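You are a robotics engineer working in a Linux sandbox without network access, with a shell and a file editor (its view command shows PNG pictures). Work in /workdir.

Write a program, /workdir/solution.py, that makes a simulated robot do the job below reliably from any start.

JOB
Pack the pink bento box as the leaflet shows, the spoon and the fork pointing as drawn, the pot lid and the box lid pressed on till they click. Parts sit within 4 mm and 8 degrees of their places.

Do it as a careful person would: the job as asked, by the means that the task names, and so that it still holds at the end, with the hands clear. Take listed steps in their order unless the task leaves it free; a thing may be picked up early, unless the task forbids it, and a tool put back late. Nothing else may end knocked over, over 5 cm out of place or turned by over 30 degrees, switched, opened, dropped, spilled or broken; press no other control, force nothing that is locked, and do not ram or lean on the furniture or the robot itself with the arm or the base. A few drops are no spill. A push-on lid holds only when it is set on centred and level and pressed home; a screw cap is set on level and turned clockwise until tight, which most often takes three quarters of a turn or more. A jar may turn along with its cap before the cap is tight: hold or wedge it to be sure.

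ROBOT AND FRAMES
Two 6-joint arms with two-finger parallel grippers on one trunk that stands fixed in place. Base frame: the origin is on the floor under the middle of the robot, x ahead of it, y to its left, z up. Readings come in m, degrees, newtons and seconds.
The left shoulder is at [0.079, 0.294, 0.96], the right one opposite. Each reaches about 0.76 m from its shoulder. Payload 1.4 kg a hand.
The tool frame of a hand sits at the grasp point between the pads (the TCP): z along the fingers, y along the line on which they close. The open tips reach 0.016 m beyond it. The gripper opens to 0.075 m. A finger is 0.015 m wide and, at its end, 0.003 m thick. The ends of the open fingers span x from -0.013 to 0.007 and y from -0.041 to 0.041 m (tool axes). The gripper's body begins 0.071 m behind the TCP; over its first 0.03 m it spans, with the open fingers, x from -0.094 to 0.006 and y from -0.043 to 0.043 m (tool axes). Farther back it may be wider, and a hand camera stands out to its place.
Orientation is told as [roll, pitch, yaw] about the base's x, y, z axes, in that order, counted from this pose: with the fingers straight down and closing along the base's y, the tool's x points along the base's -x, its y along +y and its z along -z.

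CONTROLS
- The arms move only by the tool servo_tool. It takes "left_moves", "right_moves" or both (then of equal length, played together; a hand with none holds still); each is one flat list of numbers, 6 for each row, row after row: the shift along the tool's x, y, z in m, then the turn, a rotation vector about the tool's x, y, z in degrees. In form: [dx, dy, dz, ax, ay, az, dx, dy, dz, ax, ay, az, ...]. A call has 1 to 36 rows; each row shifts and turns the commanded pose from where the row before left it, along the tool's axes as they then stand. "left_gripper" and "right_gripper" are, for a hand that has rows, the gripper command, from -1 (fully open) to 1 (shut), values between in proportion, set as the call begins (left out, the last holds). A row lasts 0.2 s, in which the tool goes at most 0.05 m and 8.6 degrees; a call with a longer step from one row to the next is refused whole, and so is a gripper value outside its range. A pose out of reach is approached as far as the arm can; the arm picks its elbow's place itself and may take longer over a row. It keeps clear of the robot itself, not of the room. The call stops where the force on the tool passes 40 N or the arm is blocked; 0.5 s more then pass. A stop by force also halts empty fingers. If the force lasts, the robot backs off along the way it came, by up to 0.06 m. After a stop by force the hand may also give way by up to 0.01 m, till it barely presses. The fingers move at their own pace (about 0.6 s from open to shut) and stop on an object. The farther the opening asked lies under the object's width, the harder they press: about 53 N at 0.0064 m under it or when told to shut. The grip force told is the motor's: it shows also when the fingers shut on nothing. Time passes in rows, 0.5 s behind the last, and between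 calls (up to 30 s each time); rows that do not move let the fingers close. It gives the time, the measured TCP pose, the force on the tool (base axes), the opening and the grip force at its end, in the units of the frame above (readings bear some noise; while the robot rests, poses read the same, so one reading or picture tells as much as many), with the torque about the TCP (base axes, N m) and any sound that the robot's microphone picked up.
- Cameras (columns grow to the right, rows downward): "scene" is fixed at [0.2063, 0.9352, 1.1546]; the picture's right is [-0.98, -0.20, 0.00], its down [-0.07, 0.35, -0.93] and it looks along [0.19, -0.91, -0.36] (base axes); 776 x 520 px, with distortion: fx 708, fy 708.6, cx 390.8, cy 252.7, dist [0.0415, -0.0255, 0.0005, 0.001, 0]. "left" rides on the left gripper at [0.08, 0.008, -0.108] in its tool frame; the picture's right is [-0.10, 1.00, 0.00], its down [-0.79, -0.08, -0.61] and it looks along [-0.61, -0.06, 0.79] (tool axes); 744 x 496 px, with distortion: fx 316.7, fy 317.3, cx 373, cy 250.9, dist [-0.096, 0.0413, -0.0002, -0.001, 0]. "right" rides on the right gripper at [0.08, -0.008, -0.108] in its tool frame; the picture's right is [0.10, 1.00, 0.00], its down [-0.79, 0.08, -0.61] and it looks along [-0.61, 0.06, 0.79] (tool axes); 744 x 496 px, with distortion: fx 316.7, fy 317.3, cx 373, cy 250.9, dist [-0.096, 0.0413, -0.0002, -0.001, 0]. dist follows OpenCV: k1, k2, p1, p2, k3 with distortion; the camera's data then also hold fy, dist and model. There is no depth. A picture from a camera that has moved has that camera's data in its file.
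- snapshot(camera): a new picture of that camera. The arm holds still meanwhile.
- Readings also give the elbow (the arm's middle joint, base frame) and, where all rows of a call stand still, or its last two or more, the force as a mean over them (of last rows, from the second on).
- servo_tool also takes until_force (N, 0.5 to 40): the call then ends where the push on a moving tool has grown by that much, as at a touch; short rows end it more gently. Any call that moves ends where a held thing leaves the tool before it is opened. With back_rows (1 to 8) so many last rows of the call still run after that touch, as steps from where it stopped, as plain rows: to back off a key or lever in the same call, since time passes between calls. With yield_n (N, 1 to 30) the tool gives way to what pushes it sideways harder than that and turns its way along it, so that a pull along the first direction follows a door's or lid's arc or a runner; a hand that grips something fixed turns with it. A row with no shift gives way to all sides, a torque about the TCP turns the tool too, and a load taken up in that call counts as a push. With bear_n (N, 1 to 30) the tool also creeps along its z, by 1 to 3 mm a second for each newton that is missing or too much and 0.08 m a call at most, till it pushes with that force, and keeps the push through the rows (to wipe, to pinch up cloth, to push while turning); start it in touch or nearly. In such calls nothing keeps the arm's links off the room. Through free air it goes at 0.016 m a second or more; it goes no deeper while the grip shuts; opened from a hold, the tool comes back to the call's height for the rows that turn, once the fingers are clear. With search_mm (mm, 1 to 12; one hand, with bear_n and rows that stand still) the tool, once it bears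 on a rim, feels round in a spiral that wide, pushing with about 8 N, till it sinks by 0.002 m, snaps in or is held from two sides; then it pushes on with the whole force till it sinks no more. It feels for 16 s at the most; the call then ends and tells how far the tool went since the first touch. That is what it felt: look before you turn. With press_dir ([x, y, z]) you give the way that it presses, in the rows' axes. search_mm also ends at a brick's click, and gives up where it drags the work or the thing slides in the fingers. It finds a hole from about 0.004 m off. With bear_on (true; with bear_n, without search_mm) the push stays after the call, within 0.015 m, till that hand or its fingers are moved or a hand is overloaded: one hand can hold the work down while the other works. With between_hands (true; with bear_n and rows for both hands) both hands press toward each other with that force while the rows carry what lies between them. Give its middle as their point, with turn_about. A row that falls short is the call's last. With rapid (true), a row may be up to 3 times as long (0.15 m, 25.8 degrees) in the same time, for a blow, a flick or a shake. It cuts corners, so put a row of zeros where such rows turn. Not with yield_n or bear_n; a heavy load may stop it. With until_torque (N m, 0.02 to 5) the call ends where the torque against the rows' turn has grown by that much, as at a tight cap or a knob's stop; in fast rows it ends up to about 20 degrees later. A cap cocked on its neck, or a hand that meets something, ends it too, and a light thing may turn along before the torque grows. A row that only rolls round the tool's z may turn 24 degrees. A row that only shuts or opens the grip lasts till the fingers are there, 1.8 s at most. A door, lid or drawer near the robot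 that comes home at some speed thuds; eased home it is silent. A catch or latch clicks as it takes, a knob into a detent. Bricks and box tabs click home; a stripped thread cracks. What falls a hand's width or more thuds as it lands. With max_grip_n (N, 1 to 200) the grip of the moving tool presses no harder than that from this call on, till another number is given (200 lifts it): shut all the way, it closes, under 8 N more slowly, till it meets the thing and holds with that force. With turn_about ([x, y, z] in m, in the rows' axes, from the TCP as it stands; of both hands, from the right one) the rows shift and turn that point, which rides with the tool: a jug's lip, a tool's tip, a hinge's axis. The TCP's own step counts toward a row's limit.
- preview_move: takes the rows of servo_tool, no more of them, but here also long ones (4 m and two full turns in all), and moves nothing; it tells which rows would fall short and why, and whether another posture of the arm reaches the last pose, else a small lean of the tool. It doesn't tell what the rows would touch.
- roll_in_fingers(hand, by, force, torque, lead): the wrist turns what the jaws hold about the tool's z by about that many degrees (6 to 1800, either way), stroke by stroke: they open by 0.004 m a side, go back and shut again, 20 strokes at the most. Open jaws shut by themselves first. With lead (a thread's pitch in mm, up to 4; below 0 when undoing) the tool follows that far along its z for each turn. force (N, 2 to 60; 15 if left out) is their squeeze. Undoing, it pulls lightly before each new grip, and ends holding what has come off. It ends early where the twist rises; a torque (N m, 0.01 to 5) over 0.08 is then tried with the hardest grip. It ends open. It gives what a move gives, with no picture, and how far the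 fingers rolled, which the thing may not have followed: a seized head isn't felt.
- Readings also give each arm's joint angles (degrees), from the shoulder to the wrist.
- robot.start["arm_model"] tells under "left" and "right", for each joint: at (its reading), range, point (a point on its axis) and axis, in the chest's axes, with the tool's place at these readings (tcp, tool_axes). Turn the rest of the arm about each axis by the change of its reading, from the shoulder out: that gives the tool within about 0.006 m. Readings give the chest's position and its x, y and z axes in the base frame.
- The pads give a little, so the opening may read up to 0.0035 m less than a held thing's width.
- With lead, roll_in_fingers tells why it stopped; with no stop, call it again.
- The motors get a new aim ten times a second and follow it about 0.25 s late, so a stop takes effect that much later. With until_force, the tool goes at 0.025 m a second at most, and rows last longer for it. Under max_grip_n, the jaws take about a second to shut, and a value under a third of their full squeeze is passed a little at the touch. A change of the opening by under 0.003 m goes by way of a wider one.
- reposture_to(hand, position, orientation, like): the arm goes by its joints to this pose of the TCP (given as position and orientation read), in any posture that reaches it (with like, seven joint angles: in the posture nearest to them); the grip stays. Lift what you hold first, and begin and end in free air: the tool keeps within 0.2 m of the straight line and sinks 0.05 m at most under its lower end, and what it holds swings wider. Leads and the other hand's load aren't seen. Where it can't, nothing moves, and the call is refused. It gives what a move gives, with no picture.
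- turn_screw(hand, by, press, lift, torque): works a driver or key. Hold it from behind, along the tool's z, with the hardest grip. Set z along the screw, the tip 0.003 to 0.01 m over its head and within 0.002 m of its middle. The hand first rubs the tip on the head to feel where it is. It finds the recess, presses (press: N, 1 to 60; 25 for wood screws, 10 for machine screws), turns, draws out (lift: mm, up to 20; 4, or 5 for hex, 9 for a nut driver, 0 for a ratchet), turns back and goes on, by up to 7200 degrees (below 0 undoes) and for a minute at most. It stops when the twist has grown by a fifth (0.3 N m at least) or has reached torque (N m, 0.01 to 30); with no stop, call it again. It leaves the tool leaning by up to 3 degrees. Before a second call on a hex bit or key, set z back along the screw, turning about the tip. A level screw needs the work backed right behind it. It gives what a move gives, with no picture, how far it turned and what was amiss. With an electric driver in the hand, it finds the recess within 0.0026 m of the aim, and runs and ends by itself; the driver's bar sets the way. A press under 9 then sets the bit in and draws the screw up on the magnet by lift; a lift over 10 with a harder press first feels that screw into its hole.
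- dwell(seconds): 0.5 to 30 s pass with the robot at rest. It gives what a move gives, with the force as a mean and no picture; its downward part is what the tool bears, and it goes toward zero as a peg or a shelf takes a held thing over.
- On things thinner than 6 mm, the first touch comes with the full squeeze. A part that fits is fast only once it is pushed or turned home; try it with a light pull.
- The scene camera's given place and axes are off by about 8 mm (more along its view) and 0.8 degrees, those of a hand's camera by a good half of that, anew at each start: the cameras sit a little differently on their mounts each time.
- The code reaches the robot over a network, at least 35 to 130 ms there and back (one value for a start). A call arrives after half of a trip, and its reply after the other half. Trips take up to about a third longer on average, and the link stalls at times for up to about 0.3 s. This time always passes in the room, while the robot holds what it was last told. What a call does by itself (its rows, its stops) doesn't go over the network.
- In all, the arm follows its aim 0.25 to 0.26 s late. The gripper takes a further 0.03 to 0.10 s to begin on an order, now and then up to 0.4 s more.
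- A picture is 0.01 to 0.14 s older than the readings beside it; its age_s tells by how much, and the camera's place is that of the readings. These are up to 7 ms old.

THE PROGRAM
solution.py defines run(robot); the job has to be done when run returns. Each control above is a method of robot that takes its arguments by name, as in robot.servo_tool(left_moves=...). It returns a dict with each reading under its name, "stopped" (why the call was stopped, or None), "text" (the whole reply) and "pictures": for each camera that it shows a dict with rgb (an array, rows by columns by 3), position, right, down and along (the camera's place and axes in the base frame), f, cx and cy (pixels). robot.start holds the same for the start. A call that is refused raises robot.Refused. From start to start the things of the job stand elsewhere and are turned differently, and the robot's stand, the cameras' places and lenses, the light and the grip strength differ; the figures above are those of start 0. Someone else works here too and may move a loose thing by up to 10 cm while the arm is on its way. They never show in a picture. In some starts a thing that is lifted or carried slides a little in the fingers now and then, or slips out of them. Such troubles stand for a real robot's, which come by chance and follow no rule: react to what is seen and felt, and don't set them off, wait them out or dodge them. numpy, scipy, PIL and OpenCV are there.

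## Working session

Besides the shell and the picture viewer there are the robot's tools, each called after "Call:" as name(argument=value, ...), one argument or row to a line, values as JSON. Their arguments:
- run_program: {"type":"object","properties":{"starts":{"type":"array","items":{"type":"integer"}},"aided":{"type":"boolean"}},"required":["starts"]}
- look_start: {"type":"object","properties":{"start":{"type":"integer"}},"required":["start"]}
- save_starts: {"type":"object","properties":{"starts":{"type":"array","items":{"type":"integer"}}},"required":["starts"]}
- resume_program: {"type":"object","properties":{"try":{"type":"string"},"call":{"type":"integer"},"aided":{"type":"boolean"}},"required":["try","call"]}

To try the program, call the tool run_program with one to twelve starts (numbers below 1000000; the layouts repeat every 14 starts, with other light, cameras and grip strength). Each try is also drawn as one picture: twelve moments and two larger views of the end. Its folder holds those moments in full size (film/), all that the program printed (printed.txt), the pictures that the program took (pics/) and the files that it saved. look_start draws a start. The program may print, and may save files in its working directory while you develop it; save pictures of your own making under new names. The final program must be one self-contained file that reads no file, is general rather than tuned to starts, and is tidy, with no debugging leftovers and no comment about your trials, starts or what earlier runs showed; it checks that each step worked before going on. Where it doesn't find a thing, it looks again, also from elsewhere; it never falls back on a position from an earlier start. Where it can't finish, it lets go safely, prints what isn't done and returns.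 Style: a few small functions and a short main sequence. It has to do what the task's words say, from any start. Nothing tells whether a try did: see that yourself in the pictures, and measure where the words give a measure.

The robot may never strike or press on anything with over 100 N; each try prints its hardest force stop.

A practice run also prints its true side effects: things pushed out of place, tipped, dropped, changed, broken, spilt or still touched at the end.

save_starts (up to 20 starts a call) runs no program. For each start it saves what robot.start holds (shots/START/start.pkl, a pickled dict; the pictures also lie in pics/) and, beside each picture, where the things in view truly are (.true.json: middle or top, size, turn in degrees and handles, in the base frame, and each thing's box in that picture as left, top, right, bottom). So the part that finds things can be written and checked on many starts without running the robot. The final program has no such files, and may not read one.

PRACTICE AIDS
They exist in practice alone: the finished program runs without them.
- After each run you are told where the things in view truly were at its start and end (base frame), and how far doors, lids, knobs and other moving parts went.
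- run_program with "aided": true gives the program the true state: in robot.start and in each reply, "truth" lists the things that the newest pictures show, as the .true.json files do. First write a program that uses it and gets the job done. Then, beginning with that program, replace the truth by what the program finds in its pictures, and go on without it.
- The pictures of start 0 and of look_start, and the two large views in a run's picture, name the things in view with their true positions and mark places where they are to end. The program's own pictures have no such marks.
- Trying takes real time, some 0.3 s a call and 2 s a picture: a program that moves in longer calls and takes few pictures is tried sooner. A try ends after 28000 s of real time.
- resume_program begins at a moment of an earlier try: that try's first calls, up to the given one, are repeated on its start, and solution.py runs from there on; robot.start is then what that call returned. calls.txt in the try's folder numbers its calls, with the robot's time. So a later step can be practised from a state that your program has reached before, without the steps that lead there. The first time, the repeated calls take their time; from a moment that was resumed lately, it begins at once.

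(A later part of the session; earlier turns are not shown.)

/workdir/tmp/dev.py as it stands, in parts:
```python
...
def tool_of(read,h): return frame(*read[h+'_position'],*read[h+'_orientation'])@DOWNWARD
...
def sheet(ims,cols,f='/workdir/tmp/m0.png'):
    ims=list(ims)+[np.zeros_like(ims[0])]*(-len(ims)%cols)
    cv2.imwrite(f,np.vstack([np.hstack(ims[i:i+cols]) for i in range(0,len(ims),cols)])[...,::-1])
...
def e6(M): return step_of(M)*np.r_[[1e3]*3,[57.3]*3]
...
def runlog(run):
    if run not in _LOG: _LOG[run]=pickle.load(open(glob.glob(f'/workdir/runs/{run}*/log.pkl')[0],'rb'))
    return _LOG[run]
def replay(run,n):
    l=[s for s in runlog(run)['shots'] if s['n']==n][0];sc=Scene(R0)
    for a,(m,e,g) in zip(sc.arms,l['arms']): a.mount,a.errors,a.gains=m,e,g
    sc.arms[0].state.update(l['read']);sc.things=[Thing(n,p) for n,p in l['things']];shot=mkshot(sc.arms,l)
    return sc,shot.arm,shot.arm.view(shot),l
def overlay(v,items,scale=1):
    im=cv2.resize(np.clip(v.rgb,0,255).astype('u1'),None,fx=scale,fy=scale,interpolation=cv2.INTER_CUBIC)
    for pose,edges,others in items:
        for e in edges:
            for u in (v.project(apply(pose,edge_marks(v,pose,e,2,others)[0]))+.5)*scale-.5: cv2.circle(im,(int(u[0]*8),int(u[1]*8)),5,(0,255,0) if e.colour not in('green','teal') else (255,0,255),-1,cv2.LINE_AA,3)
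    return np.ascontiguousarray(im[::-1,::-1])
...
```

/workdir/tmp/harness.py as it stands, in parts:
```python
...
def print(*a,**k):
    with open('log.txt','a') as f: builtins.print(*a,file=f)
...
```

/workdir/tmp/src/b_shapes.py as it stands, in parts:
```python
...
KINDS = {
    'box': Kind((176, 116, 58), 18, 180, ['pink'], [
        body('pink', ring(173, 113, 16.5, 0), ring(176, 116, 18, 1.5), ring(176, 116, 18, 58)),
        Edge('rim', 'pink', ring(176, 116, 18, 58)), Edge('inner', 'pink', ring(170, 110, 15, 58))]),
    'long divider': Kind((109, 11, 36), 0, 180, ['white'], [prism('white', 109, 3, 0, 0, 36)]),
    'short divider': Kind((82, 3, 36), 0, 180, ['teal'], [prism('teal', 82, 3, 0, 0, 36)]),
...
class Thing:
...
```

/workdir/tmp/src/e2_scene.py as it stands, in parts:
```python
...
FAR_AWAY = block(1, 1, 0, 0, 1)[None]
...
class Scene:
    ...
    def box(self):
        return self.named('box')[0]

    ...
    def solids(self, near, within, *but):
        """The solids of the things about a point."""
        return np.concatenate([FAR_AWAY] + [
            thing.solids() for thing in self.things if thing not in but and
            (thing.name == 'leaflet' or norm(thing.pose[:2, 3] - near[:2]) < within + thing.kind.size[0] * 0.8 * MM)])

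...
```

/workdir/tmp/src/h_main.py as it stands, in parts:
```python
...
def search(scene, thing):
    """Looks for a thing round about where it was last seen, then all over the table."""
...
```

View /workdir/runs/022_start34/film.png

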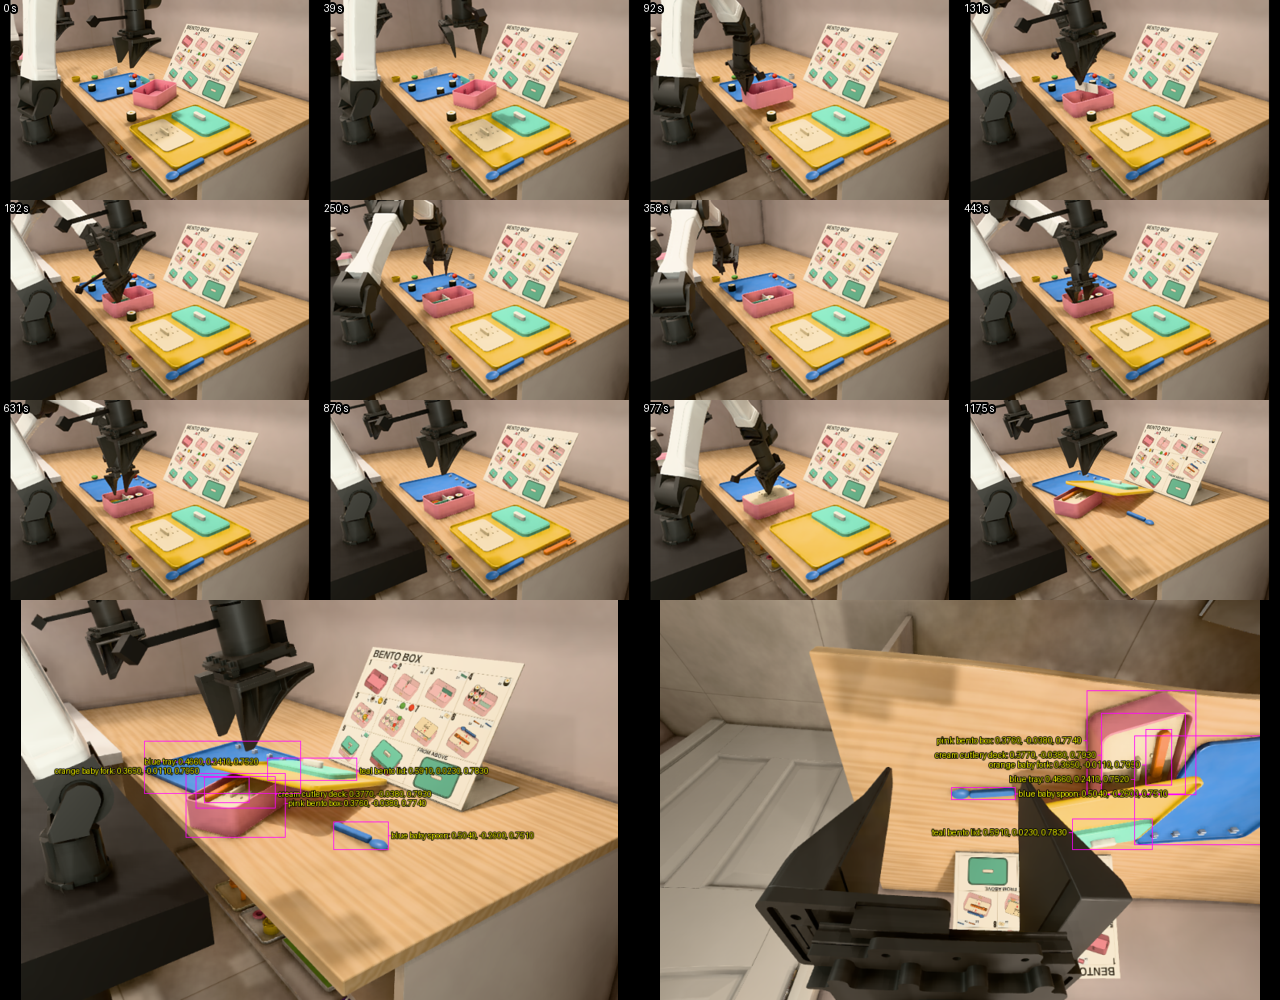

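```bash
cd /workdir/runs; f(){ echo "## $1 $2"; grep -a -m1 -B$4 -A$5 "$2" $1/log.txt | cut -c1-$3; }; f 022_start29 "SHIFT roll \[4.3 -0.8" 150 0 7; f 022_start30 "SHIFT pot \[3.0" 150 0 6; f 022_start28 "SHIFT cup \[3.7 -0.4" 150 0 6;  f 022_start29 "pot was not" 150 4 1; f 022_start28 "box is not where" 150 7 0;  f 022_start31 "divider is not where" 150 8 0; f 022_start32 "divider is not where" 150 8 0; f 022_start30 "box was not" 150 4 14
```

```text
## 022_start29 SHIFT roll \[4.3 -0.8
  SHIFT roll [4.3 -0.8]
   [310] fit roll 0.64/1.00 moved [-0.3 1.4 -2.3 -0.6 0.1 -1.8] true [0.1 3.7 -2.5 0.4 0.1 -0.0] tilt 0
   [314] fit roll 0.27/0.86 moved [1.3 -5.1 4.3 -0.0 0.1 0.0] true [1.5 -1.4 1.8 0.4 0.2 -0.0] tilt 0
   [314] fit roll 0.29/0.86 moved [1.1 0.6 4.7 0.3 -0.2 -0.4] true [-1.6 1.9 2.2 0.3 -0.2 -0.0] tilt 0
   [314] fit roll 0.00/0.00 moved [0.0 0.0 0.0 0.0 0.0 0.0] true [-50.2 -46.2 -2.5 0.0 0.0 0.0] tilt 0
Trying again: the roll is not where it was.
   [317] fit box 0.77/0.91 moved [0.4 -0.7 -0.4 -0.1 -0.2 0.1] true [1.1 2.1 -1.1 1.0 -0.2 0.1] tilt 0
   [317] INSPECT l roll 0.57/0.65 [4.2 -0.8]=[4.4 -0.4 0.0]
## 022_start30 SHIFT pot \[3.0
  SHIFT pot [3.0 -3.3]
   [367] fit pot 0.79/0.77 moved [1.1 0.4 3.5 0.3 -0.1 -0.3] true [3.2 -1.0 4.2 0.7 -0.4 0.0] tilt 0
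   [371] fit pot 0.03/0.41 moved [-4.5 -9.7 -2.1 0.0 0.0 -0.1] true [-1.3 -10.8 2.0 0.7 -0.4 0.0] tilt 0
   [371] fit pot 0.21/0.44 moved [-0.7 6.2 -2.4 0.1 -0.0 -0.6] true [10.8 22.2 1.9 0.1 -0.0 0.0] tilt 0
   [371] fit pot 0.17/0.52 moved [1.6 -6.6 1.5 0.0 0.0 0.5] true [56.1 18.8 5.7 0.0 0.0 0.0] tilt 0
   [371] fit pot 0.12/0.77 moved [0.1 1.1 4.0 -0.0 0.3 0.1] true [-97.9 74.8 8.3 -0.0 0.3 0.0] tilt 0
Trying again: the pot is not where it was.
## 022_start28 SHIFT cup \[3.7 -0.4
  SHIFT cup [3.7 -0.4]
   [515] fit cup 0.81/0.76 moved [-2.1 -2.0 -0.7 0.1 -0.1 -0.6] true [-2.4 -0.2 -0.4 -0.2 -0.4 0.0] tilt 0
   [519] fit cup 0.55/0.31 moved [0.1 -1.1 0.3 -0.0 0.0 -0.8] true [-2.4 -1.3 -0.1 -0.2 -0.4 0.0] tilt 0
Trying again: the cup was not gripped.
   [526] fit box 0.85/0.93 moved [0.4 -0.5 -0.0 -0.2 -0.1 0.0] true [-0.7 1.1 -0.0 -0.5 -0.4 -0.1] tilt 0
   [526] INSPECT r roll 0.63/0.71 [1.3 -1.6]=[1.3 -1.6 0.0]; roll 0.58/0.76 [-0.4 0.1]=[-0.6 0.2 0.0]; roll 0.76/0.61 [-1.1 0.0]=[-0.7 -0.1 0.0]; roll
  SHIFT cup [3.6 -0.4]
## 022_start29 pot was not
== step 6 pot call 562 t=1100 cpu=427
  plan pot left 0.2 [292. 357. 770. -10.  20.   0.] b140 -> 1.6 [383.   8. 773. -91.  21.  -0.] b85 
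   [565] fit pot 0.95/1.00 moved [5.8 -0.4 4.3 -0.1 -1.1 -0.1] true [2.0 2.2 4.3 -0.1 -1.1 -0.0] tilt 0
   [569] fit pot 0.96/1.00 moved [0.9 -0.2 -0.6 -0.0 -0.8 0.5] true [2.8 2.0 3.7 -0.2 -1.9 0.0] tilt 0
Trying again: the pot was not gripped.
   [576] fit pot 0.93/1.00 moved [-2.9 0.4 3.8 -0.0 -0.4 0.3] true [-0.0 2.4 3.8 -0.0 -0.4 0.0] tilt 0
## 022_start28 box is not where
== step 13 lid call 650 t=1012 cpu=268
  plan lid right 0.3 [ 543. -315.  781.  -90.   20.    0.] b55 -> 0.0 [411. -60. 826.   2.  20.   0.] b86 
   [653] fit lid 0.99/0.69 moved [-1.8 -1.7 -5.0 0.5 0.3 -0.3] true [-4.2 -0.4 -5.0 0.5 0.3 -0.2] tilt 0
   [657] fit lid 0.97/0.65 moved [1.6 -0.8 0.9 0.1 -0.6 0.1] true [-2.6 -1.2 -4.1 0.7 -0.2 -0.1] tilt 0
   [660] gripped w 15.1 slid [0.6 0.0 -0.3 -0.0 0.0 -0.0]
   [664] fit box 0.93/0.24 moved [-2.4 -0.1 0.9 0.1 -0.0 0.2] true [-1.9 -0.8 1.5 -0.4 -0.3 0.3] tilt 0
   [664] look 0.93,0.93,0.93/0.58 [-0.0 0.1 -0.9 0.1 -0.1 0.2] true [2.5 128.0 41.0] yaw -1.0 tilt 1 off [-0.8 128.0 42.7 0.5 0.6 -1.0] F [0.5 -0.4 0.
Trying again: the box is not where it was.
## 022_start31 divider is not where
   [80] goT z2.0 off [0.2 -0.8 2.2 -0.1 0.2 0.0] F [0.1 0.5 -0.8] w 2.2
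== step 0 long divider call 84 t=141 cpu=90
  plan long divider left 10.7 [668. 225. 782. -59.  50.   7.] b34 -> 2.3 [379. -35. 782.  -0.  50.   0.] b95 STOP
   [87] fit long divider 0.94/1.00 moved [-3.5 -2.3 -3.3 0.2 -0.1 0.7] true [-4.7 -2.4 -3.3 0.2 -0.1 0.5] tilt 0
   [89] fit long divider 0.03/1.00 moved [-7.5 0.9 3.4 0.0 0.1 -0.6] true [-12.2 -1.6 0.1 0.3 -0.0 -0.1] tilt 0
   [89] fit long divider 0.79/0.71 moved [-14.9 -5.8 -9.1 -1.3 0.3 2.9] true [11.0 17.8 -12.3 -1.3 0.3 -0.1] tilt 0
   [89] fit long divider 0.56/0.82 moved [3.5 -6.7 -9.5 -1.2 0.2 3.0] true [-7.7 17.4 -12.7 -1.2 0.2 0.0] tilt 0
   [89] fit long divider 0.22/1.00 moved [1.4 -2.5 -0.9 0.2 0.2 1.6] true [-48.6 15.7 -4.2 0.2 0.2 10.6] tilt 0
Trying again: the long divider is not where it was.
## 022_start32 divider is not where
   [191] goT z2.0 off [-1.3 0.7 1.4 0.3 0.3 -0.1] F [-0.1 0.0 -1.2] w 2.6
== step 0 long divider call 195 t=306 cpu=113
  plan long divider left 15.1 [688. 438. 782. -34.  55.   7.] b31 -> 2.4 [384. 176. 782. -45.  55.   0.] b138 STOP
   [197] fit long divider 0.89/1.00 moved [-1.8 0.7 -0.6 0.1 -0.3 0.9] true [-3.3 -0.4 -0.6 0.1 -0.3 0.1] tilt 0
   [199] fit long divider 0.19/0.95 moved [-3.8 3.5 2.3 0.2 0.3 -1.0] true [-7.1 3.1 1.7 0.4 -0.0 -0.8] tilt 0
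   [199] fit long divider 0.82/0.82 moved [-7.8 -9.3 -8.9 -0.0 -0.5 1.3] true [-4.0 6.1 -9.5 -0.0 -0.5 0.3] tilt 0
   [199] fit long divider 0.31/1.00 moved [15.2 -2.5 -5.3 0.4 -0.2 1.5] true [-37.0 6.0 -5.9 0.4 -0.2 18.5] tilt 0
   [199] fit long divider 0.57/0.67 moved [-15.2 -7.8 -7.8 -0.8 -0.1 0.8] true [25.1 6.9 -8.5 -0.8 -0.1 -0.2] tilt 0
Trying again: the long divider is not where it was.
## 022_start30 box was not
== surveyed call 31 t=46 cpu=85
  plan box right 0.2 [435. -10. 805. -32.  20.   0.] b59 -> 0.0 [329. -59. 805.  90.  20.   0.] b102 
   [33] fit box 0.95/0.79 moved [0.6 1.1 0.7 0.4 0.4 -0.0] true [-0.2 2.1 0.7 0.4 0.4 0.1] tilt 0
   [37] fit box 0.92/0.76 moved [0.5 -1.2 -1.2 -0.3 0.2 0.0] true [0.3 1.0 -0.5 0.1 0.6 0.2] tilt 0
Trying again: the box was not gripped.
   [44] fit box 0.83/0.88 moved [-0.8 0.9 0.8 0.0 -0.1 -1.2] true [-0.8 0.5 0.8 0.0 -0.1 -0.0] tilt 0
  plan box right 0.2 [436. -11. 806. -33.  20.   0.] b59 -> 0.0 [329. -59. 805.  90.  20.   0.] b102 
   [46] fit box 0.95/0.79 moved [0.2 2.9 -0.4 0.5 0.6 0.1] true [-0.6 3.4 0.5 0.5 0.4 0.1] tilt 0
   [50] fit box 0.91/0.77 moved [0.1 -2.1 -0.8 -0.4 0.2 -0.2] true [-0.4 1.3 -0.4 0.1 0.6 -0.2] tilt 0
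   [53] gripped w 5.8 slid [-0.9 0.0 0.4 -0.0 0.0 -0.0]
   [57] look 0.15,0.45,0.31/0.72 [0.0 0.0 0.0 -0.0 0.0 -0.0] true [-4.7 -5.0 30.7 0.5 -0.9 1.6] tilt 11 off [-7.1 -1.2 31.7 -0.5 0.9 -0.4] F [-0.3 1.3
   [58] go z25.0 off [1.5 1.8 27.3 0.2 -0.2 0.3] F [0.4 0.7 -0.6] w 5.8
   [59] go z25.0 off [2.1 1.6 27.2 0.2 -0.4 0.2] F [0.5 -0.9 -0.1] w 5.8
   [60] go z25.0 off [0.6 0.9 25.9 0.2 -0.2 0.0] F [1.7 1.4 -0.6] w 5.8
   [61] look 0.14,0.49,0.34/0.72 [-1.2 1.6 5.8 -5.4 -0.6 4.6] SLID true [3.4 -4.1 12.2 -0.8 -6.4 -2.5] tilt 9 off [-8.4 1.1 11.2 0.8 6.4 -2.4] F [1.7 
   [62] go z19.2 off [-3.0 -4.3 16.2 -0.3 1.1 -0.3] F [1.5 0.5 -2.3] w 5.7
   [63] go z13.5 off [0.3 0.3 12.6 0.0 0.0 -0.2] F [0.5 0.1 -0.7] w 5.7
   [64] go z7.8 off [-0.6 0.6 6.2 0.1 0.3 0.3] F [-0.9 -0.3 -0.5] w 5.7
   [65] goT z2.0 off [1.4 1.7 4.3 0.3 -0.5 0.1] F [0.8 -0.1 -0.2] w 5.7
```

```bash
cd /workdir/tmp; export OMP_NUM_THREADS=1 OPENBLAS_NUM_THREADS=1; cat >> dev.py <<'E'
def show(items,cols=3,scale=1,box=None,k=2):
    ims=[]
    for run,n in items:
        sc,a,v,l=replay(run,n);its=[]
        for name,g,f,things,*_ in l.get('fits',[])[:k]:
            oth=[np.concatenate([FAR_AWAY]+[Thing(m,p).solids() for m,p in things if not(m==name and norm(p[:3,3]-g[:3,3])<.02)])];its.append((f[0],KINDS[name].edges,oth))
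        im=overlay(v,its,scale)
        if box: im=np.ascontiguousarray(im[int(box[1]*scale):int(box[3]*scale),int(box[0]*scale):int(box[2]*scale)])
        cv2.putText(im,f"{run[-2:]}:{n} "+' '.join(f'{x[0]} {x[2][1]:.2f}' for x in l.get('fits',[])[:k]),(5,20),0,.6,(255,255,255),2);ims.append(im)
    sheet(ims,cols)
def calls(run,a,b):
    for n,name,k,r in runlog(run)['calls']:
        if a<=n<=b and name!='snapshot':
            h='left' if 'left_moves' in k else 'right';print(n,h[0],np.array(r[h+'_position'])*1e3,r[h+'_orientation'],r[h+'_contact_force'],'w',r[h+'_gripper_width']*1e3,r[h+'_gripper_force'],k.get(h+'_gripper',''),len(k[h+'_moves'])//6,r['stopped'] or '')
E
cat > q1.py <<'E'
from dev import *
show([('022_start29',310),('022_start29',314),('022_start30',367),('022_start30',371),('022_start28',519),('022_start29',569),('022_start31',89),('022_start32',199),('022_start30',50),('022_start30',57),('022_start28',664),('022_start31',87)],3,1,(122,130,622,496),1)
calls('022_start29',566,573);calls('022_start28',518,523);calls('022_start30',36,41)
E
python q1.py
```

```text
566 l [296.3 358.5 807.4] [0.1, -24.1, -11.7] [0.2, 0.3, 1.9] w 54.300000000000004 0.1  2 
567 l [295.5 358.6 796.4] [0.2, -24.1, -11.6] [0.9, -0.2, 0.1] w 54.300000000000004 0.0  2 
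568 l [295.  358.3 795.7] [0.1, -24.0, -11.6] [-0.7, 0.3, 0.8] w 54.300000000000004 0.1  2 
570 l [297.6 358.4 796.4] [0.3, -24.7, -11.7] [0.0, 0.4, 0.9] w 54.300000000000004 0.0  2 
571 l [298.8 358.7 797.4] [0.7, -25.1, -11.9] [0.2, 0.8, 0.1] w 54.300000000000004 0.0  2 
572 l [297.6 358.3 796.7] [0.5, -24.9, -11.9] [-0.3, -0.2, 0.7] w 0.0 42.1 1.0 2 
573 l [297.6 358.2 796.7] [0.5, -24.9, -11.9] [0.7, 0.0, -0.7] w 54.4 0.1 -0.43999999999999995 2 
518 r [364.3 -28.4 785.7] [2.4, -20.7, -1.1] [-0.1, -0.1, 0.8] w 65.9 0.0  2 
520 r [363.  -28.4 780.5] [2.1, -20.4, -0.9] [-0.9, -0.9, 0.3] w 65.9 0.1  2 
521 r [365.4 -26.2 779.8] [2.7, -20.9, -1.1] [-0.5, 0.3, 1.2] w 65.9 0.1  2 
522 r [365.7 -26.4 779.6] [2.7, -20.9, -1.2] [-0.7, 0.4, 1.4] w 58.4 11.8 1.0 2 
523 r [365.8 -26.5 779.5] [2.7, -20.9, -1.2] [-0.7, 0.6, 0.7] w 65.5 0.1 -0.7466666666666668 2 
36 r [435.9  -9.4 813.9] [0.5, -18.6, -33.4] [0.4, 0.4, 0.7] w 25.7 0.2  2 
38 r [437.6  -9.9 806. ] [0.3, -18.8, -33.3] [-0.9, 0.2, 0.9] w 25.7 0.1  2 
39 r [437.   -9.9 802.7] [0.4, -19.0, -33.3] [0.0, -0.4, 1.5] w 25.7 0.0  2 
40 r [436.1 -11.9 801.5] [-0.4, -19.0, -33.0] [1.3, -1.3, 1.2] w 6.1000000000000005 49.2 1.0 2 
41 r [437.2 -11.1 801.4] [0.0, -19.1, -33.1] [-0.2, 0.3, 0.2] w 25.1 0.0 0.33333333333333326 2 
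```

View /workdir/tmp/m0.png

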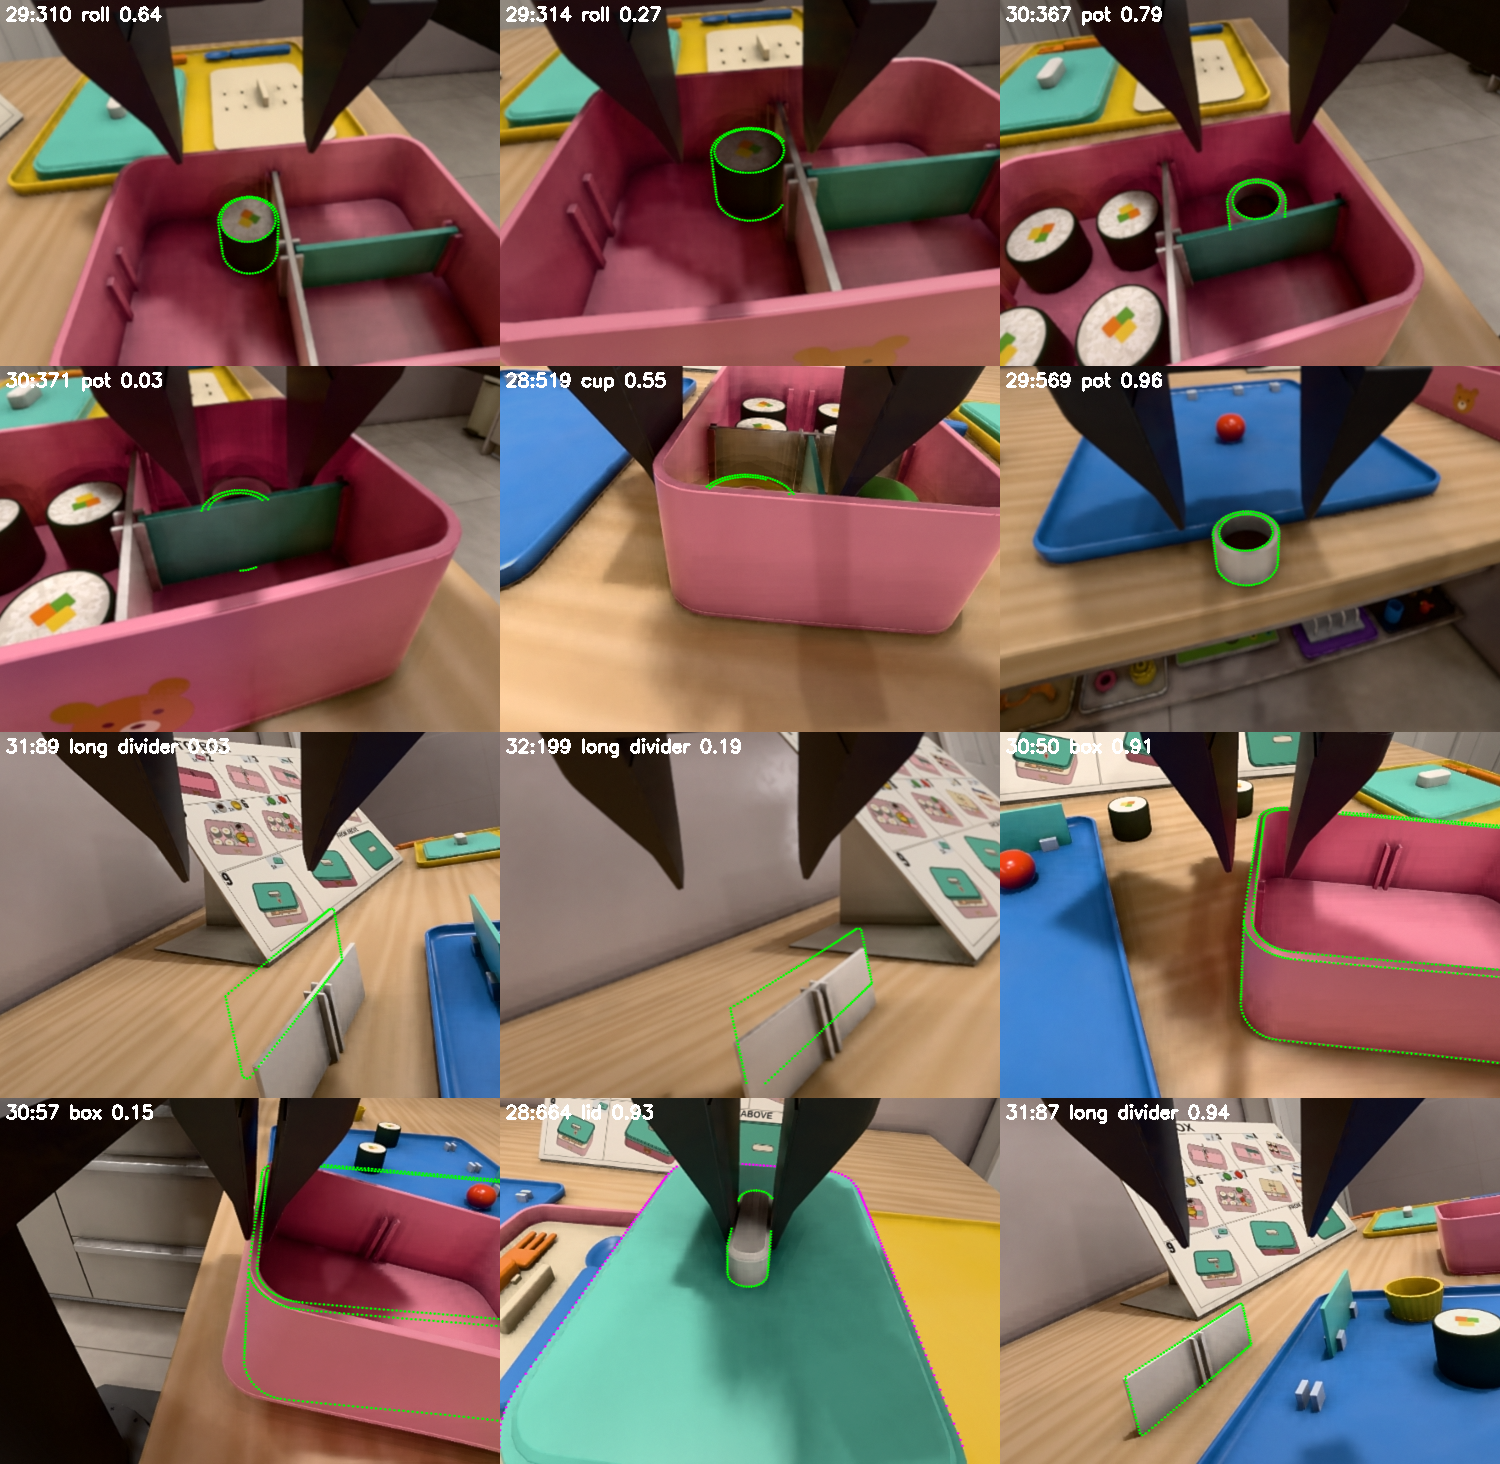

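```bash
cd /workdir/tmp; export OMP_NUM_THREADS=1 OPENBLAS_NUM_THREADS=1; cat > q1.py <<'E'
from dev import *
for run in ['022_start28','022_start31','022_start32','022_start33']:
    C=runlog(run)['calls'];out=[]
    for (n0,m0,k0,r0),(n,m,k,r) in zip(C,C[1:]):
        if m=='snapshot':
            h=k['camera'];d=e6(inv(tool_of(r0,h))@tool_of(r,h))
            if norm(d[:3])>1 : out.append(f"{n}:{norm(d[:3]):.1f}/{norm(d[3:]):.1f}")
    print(run,' '.join(out))
C=runlog('022_start31')['calls']
for n,m,k,r in C[85:89]: print(n,m,r['time'],r['left_position'],r['left_orientation'],r['left_joint angles'],len(k.get('left_moves',[]))//6)
print([s['pic']['age_s'] for s in runlog('022_start31')['shots'][-6:]])
print(runlog('022_start29')['calls'][567][3]['text'][-400:])
E
python q1.py; cat > st.py <<'E'
import sys,glob,re,numpy as np
np.set_printoptions(suppress=True,linewidth=200,precision=1)
V=lambda s:np.array(s.split(),float)
for name in sys.argv[2:]:
  print('##',name,'| plan yaw tilt bend | true-believed at looks... | before release: believed, error | end-before')
  for d in sorted(glob.glob(f'/workdir/runs/{sys.argv[1]}*')):
    cur=None
    for l in open(d+'/log.txt'):
        if m:=re.match(r'  plan (.*) (left|right) .*-> \S+ \[(.*)\] b(\d+) $',l): cur=[f"{d[-2:]} {m[2][0]} {V(m[3])[3:].astype(int)} b{m[4]}"] if m[1]==name else None;b=None
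        if not cur: continue
        if m:=re.search(r'look (\S+?),.* true \[(.*?)\] yaw.* off \[(.*?)\]',l): cur.append(f"{m[1]}{V(m[2])-V(m[3])[:3]}")
        if m:=re.search(r'before release true \[(.*?)\] yaw.* off \[(.*?)\]',l): b=V(m[1]);cur.append(f"| {V(m[2])[:3]} e{b-V(m[2])[:3]}")
        if 'INSPECT' in l:
            m=[x for x in l.split(';') if name+' 0' in x or name+' 1' in x];m=m and re.search(r'(\S+) (\[.*\]|-)=\[(.*)\]',m[-1])
            if m: cur.append(f"| d{(V(m[3])-b)[:2] if b is not None else ''} end{V(m[3])[:2]} insp {m[1]} {V(m[2][1:-1])-V(m[3])[:2] if m[2]!='-' else ''}")
            print(re.sub(r'\[ +','[',re.sub(' +',' ',' '.join(cur))));cur=None
E
python st.py 022 roll pot cup tomato
```

```text
## roll | plan yaw tilt bend | true-believed at looks... | before release: believed, error | end-before
28 l [-9 25 -6] b57 0.68[0. -1.3 -2.8] 0.63[0.9 -1.3 -2.6] | [0.6 0.7 2.6] e[0.3 -1.7 -2.4] | d[1. 0.] end[1.9 -1. ] insp 0.61/0.79 [-0.5 0.1]
28 l [11 24 6] b48 0.79[0.8 0.5 -2.9] 0.68[0.5 1. -2.4] | [-1. -0.4 2.9] e[1.9 1.2 -2.7] | d[-1. 0.] end[-0.1 0.8] insp 0.63/0.75 [-0.6 -0.1]
28 l [-9 35 -6] b60 0.67[-0.5 -0.4 -2.9] 0.52[-1.1 -0.8 -2.4] | [-0.4 -0.4 1.6] e[0.2 -0.9 -3.4] | d[2. -3.] end[1.8 -4.3] insp 0.68/0.97 [-0.6 0. ]
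28 l [10 35 6] b47 0.69[-1.3 2.6 -3. ] 0.57[-2.1 2. -3.2] | [0.4 0.4 2.5] e[-2.4 2.1 -3.3] | d[-0.1 -2. ] end[-2.1 0.5] insp 0.68/0.73 [-0.7 -0.5]
29 l [-10 20 -7] b84 0.67[0.1 -2.6 -1.5] 0.71[0.8 -1.6 -2.7] | [1.3 -0.9 0.9] e[1.1 -0.5 -2.7] | d[0. -1.] end[2.4 -2.4] insp 0.57/0.68 [0.5 0.4]
29 l [10 20 5] b78 0.68[1.5 0.2 -3. ] 0.67[0.8 1.4 -2.2] | [1.5 -1.4 1.5] e[0.9 1.8 -3.3] | d[1. -2.] end[3.4 -1.6] insp 0.47/0.72 [-0.6 0.1]
29 l [-10 35 -7] b90 0.61[-2. -1. -3.8] 0.59[14.7 -16.3 -8.8] | [-0.5 -0.8 1.2] e[10.6 -12.5 -4. ] | d[1. 0.] end[11.1 -13.3] insp 0.65/0.91 [-0.2 -0.6]
29 l [29 39 -1] b77 0.50[-0.4 0.2 -0.6] 0.39[0.4 0.2 -0.4] | [0.2 0.9 1.9] e[-0.4 0.4 -0.9] | d[0. 0.] end[-0.2 1.3] insp 0.60/0.69 [0. -0.4]
30 r [-7 25 -7] b84 0.20[-0.2 -1.3 -3.7] 0.58[0. -1.5 -2.3] | [0.2 -0.1 1.6] e[-0.9 -0.5 -3.4] | d[1.1 1. ] end[0.4 0.4] insp 0.59/0.77 [0. 0.]
30 l [12 30 7] b51 0.64[-1.3 0.8 -3. ] 0.51[0.5 1. -3.1] | [0. 0. 1.6] e[0.4 0.1 -3.4] | d[0. -0.9] end[0.4 -0.8] insp 0.60/0.74 [-0.1 0.2]
30 l [-8 35 -6] b60 0.51[-2.2 -1.3 -3.2] 0.32[-1.5 -1.4 -3. ] | [-0.1 -0.3 1.1] e[-1.7 -1.8 -2.9] | d[1. -1.] end[-0.8 -3.1] insp 0.64/0.97 [0.4 0.3]
30 l [12 35 7] b45 0.50[-2. 0.5 -3.2] 0.38[-2.4 1.4 -3.9] | [-0.3 -1. 3.4] e[-1.2 2.7 -3.2] | d[-0.1 -1. ] end[-1.6 0.7] insp 0.68/0.76 [-0.2 0. ]
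33 l [-7 24 -7] b52 0.64[-0.4 -0.3 -3.7] 0.55[0.4 -0.9 -2.6] | [0.5 0. 2.9] e[1.3 -0.3 -3.7] | d[1. 0.] end[2.8 -0.3] insp 0.59/0.71 [0.1 -1.1]
33 l [12 30 7] b46 0.58[-1.4 1.8 -2.9] 0.56[0. 1.4 -3.6] | [-0.7 -0.7 0.5] e[-0.3 2.3 -2.3] | d[0.9 -2.1] end[-0.1 -0.5] insp 0.64/0.83 [-1.1 0.3]
33 l [-7 34 -6] b54 0.55[-0.7 -0.8 -3.3] 0.30[-1.6 -1. -2.8] | [0.3 -0.1 1.5] e[-0.6 0.1 -4.3] | d[0.9 -2.1] end[0.6 -2.1] insp 0.62/0.96 [-0.2 0.5]
33 l [40 35 7] b35 0.56[-1.1 2.1 -2.9] 0.40[-1.1 2.3 -2.9] | [-1. 0.8 2.9] e[-0.8 1.6 -2.7] | d[-0.5 -0.9] end[-2.3 1.5] insp 0.63/0.83 [0.4 -0.5]
34 r [-10 20 -7] b79 0.48[0.1 -1.9 -2.8] 0.63[1.8 -1.8 -2.5] | [0.6 0.4 1.1] e[1.8 -1.8 -1.9] | d[0. 1.] end[2.4 -0.4] insp 0.59/0.72 [-0.5 -0.1]
34 r [10 20 6] b85 0.55[1.8 1.5 -2.7] 0.54[1.6 1.1 -2.4] | [0.9 -0.1 1.9] e[0.5 2.5 -1.7] | d[1. -1.] end[2.4 1.4] insp 0.61/0.71 [-0.6 0.2]
34 r [-10 35 -6] b87 0.45[-1.1 -0.9 -2.1] 0.42[0.4 -0.8 -3.4] | [-0.6 -1. 3.3] e[0. -0.4 -4.1] | d[0. 1.] end[-0.6 -0.4] insp 0.69/0.60 [-0.4 0.3]
34 r [10 35 6] b93 0.52[0.2 1.4 -3.6] 0.47[0.3 0.9 -2.6] | [0.9 -0.1 1. ] e[0.5 1.5 -3.8] | d[0. -1.] end[1.4 0.4] insp 0.53/0.90 [-0.7 -0.1]
## pot | plan yaw tilt bend | true-believed at looks... | before release: believed, error | end-before
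28 l [-89 30 0] b72 0.57[0. 0.5 -1.1] 0.23[0. 0.3 -1.1] | [0.9 -0.2 2.1] e[0.3 -0.9 -1.1] | d[0. 0.] end[1.2 -1.1] insp 0.91/0.85 [0.2 0.7]
30 l [-88 24 0] b66 0.39[-0.3 -3. 0.7] 0.02[-0.3 -3.8 0.6] | [0.2 -0.4 1.5] e[1.4 -2.5 1.5] | d[1. -1.] end[2.6 -3.9] insp 0.86/0.82 [0.4 0.6]
33 l [-61 25 0] b68 0.43[0.3 -0.9 -1.3] 0.13[0.1 -1.6 -1.5] | [0.7 -0.5 2. ] e[0.6 -1. -2. ] | d[-0.5 -0.9] end[0.8 -2.4] insp 0.91/0.78 [0.1 0.7]
34 l [-90 35 0] b82 0.37[1.3 -4.4 1.1] 0.29[-0.1 -5.7 0.8] | [0.5 0.4 2.1] e[-1.8 -6.7 0.9] | d[0. -1.] end[-1.3 -7.3] insp 0.85/0.73 [-0.1 0.8]
## cup | plan yaw tilt bend | true-believed at looks... | before release: believed, error | end-before
28 r [101 25 1] b91 0.75[0.4 0.7 0.1] 0.79[-0.1 1.6 0.3] | [0.2 -0.6 2.5] e[0. 1.1 0.5] | d[1. 1.] end[1.2 1.5] insp 0.87/0.88 [-0.2 0.1]
30 l [-88 10 0] b63 0.59[0.1 -2.1 -0.1] 0.65[0.1 -1. 0.7] | [-0.2 0.1 2.4] e[-0.1 -1.3 0.6] | d[0. -1.] end[-0.3 -2.2] insp 0.93/0.79 [0. 0.4]
33 r [126 26 0] b88 0.71[-0.3 2.1 0.9] 0.77[0.7 1.7 0. ] | [0.7 0.4 1.9] e[0.5 0.6 0.1] | d[0. 0.] end[1.2 1. ] insp 0.92/1.00 [0.1 -0.6]
34 l [-90 11 0] b66 0.64[-0.2 -1.9 0.8] 0.51[0.3 -0.6 -0.1] | [0. 0.3 1.8] e[0.7 -1. 0.2] | d[-1. 0.] end[-0.3 -0.7] insp 0.81/0.86 [0.2 0.7]
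## tomato | plan yaw tilt bend | true-believed at looks... | before release: believed, error | end-before
28 l [-78 20 -1] b77 0.78[0.8 -1.3 -0.2] 0.67[1.1 -1.1 -0.4] | [0.7 -0.5 13.1] e[1.1 -1.7 -0.1] | d[0.9 -0.1] end[2.7 -2.3] insp 0.70/1.00 [-0.5 0.7]
30 l [-78 20 0] b78 0.57[1. -0.9 -0.4] 0.42[1.6 -3.6 1.5] | [0.4 0.9 12.5] e[1.6 -2.8 0.5] | d[0.6 -2.4] end[2.6 -4.3] insp 0.54/0.89 [-0.5 -0.3]
33 l [-98 45 -1] b100 0.60[0.7 -1.7 -0.3] 0.35[2.3 -0.4 0. ] | [0.6 7.5 18.9] e[2. 0. 0.1] | d[-2.2 0.6] end[0.4 8.1] insp 0.51/1.00 [0.4 0.8]
34 l [-86 20 0] b77 0.60[1.2 -0.5 -0.3] 0.62[1.1 0.8 -0.6] | [0. -0.7 12.4] e[1.2 0.5 -1.4] | d[-1. -1.8] end[0.2 -2. ] insp 0.47/0.93 [-0.6 -0.5]Traceback (most recent call last):
  File "/workdir/tmp/q1.py", line 6, in <module>
    h=k['camera'];d=e6(inv(tool_of(r0,h))@tool_of(r,h))
                                          ~~~~~~~^^^^^
  File "/workdir/tmp/dev.py", line 6, in tool_of
    def tool_of(read,h): return frame(*read[h+'_position'],*read[h+'_orientation'])@DOWNWARD
                                       ~~~~^^^^^^^^^^^^^^^
KeyError: 'left_position'
```

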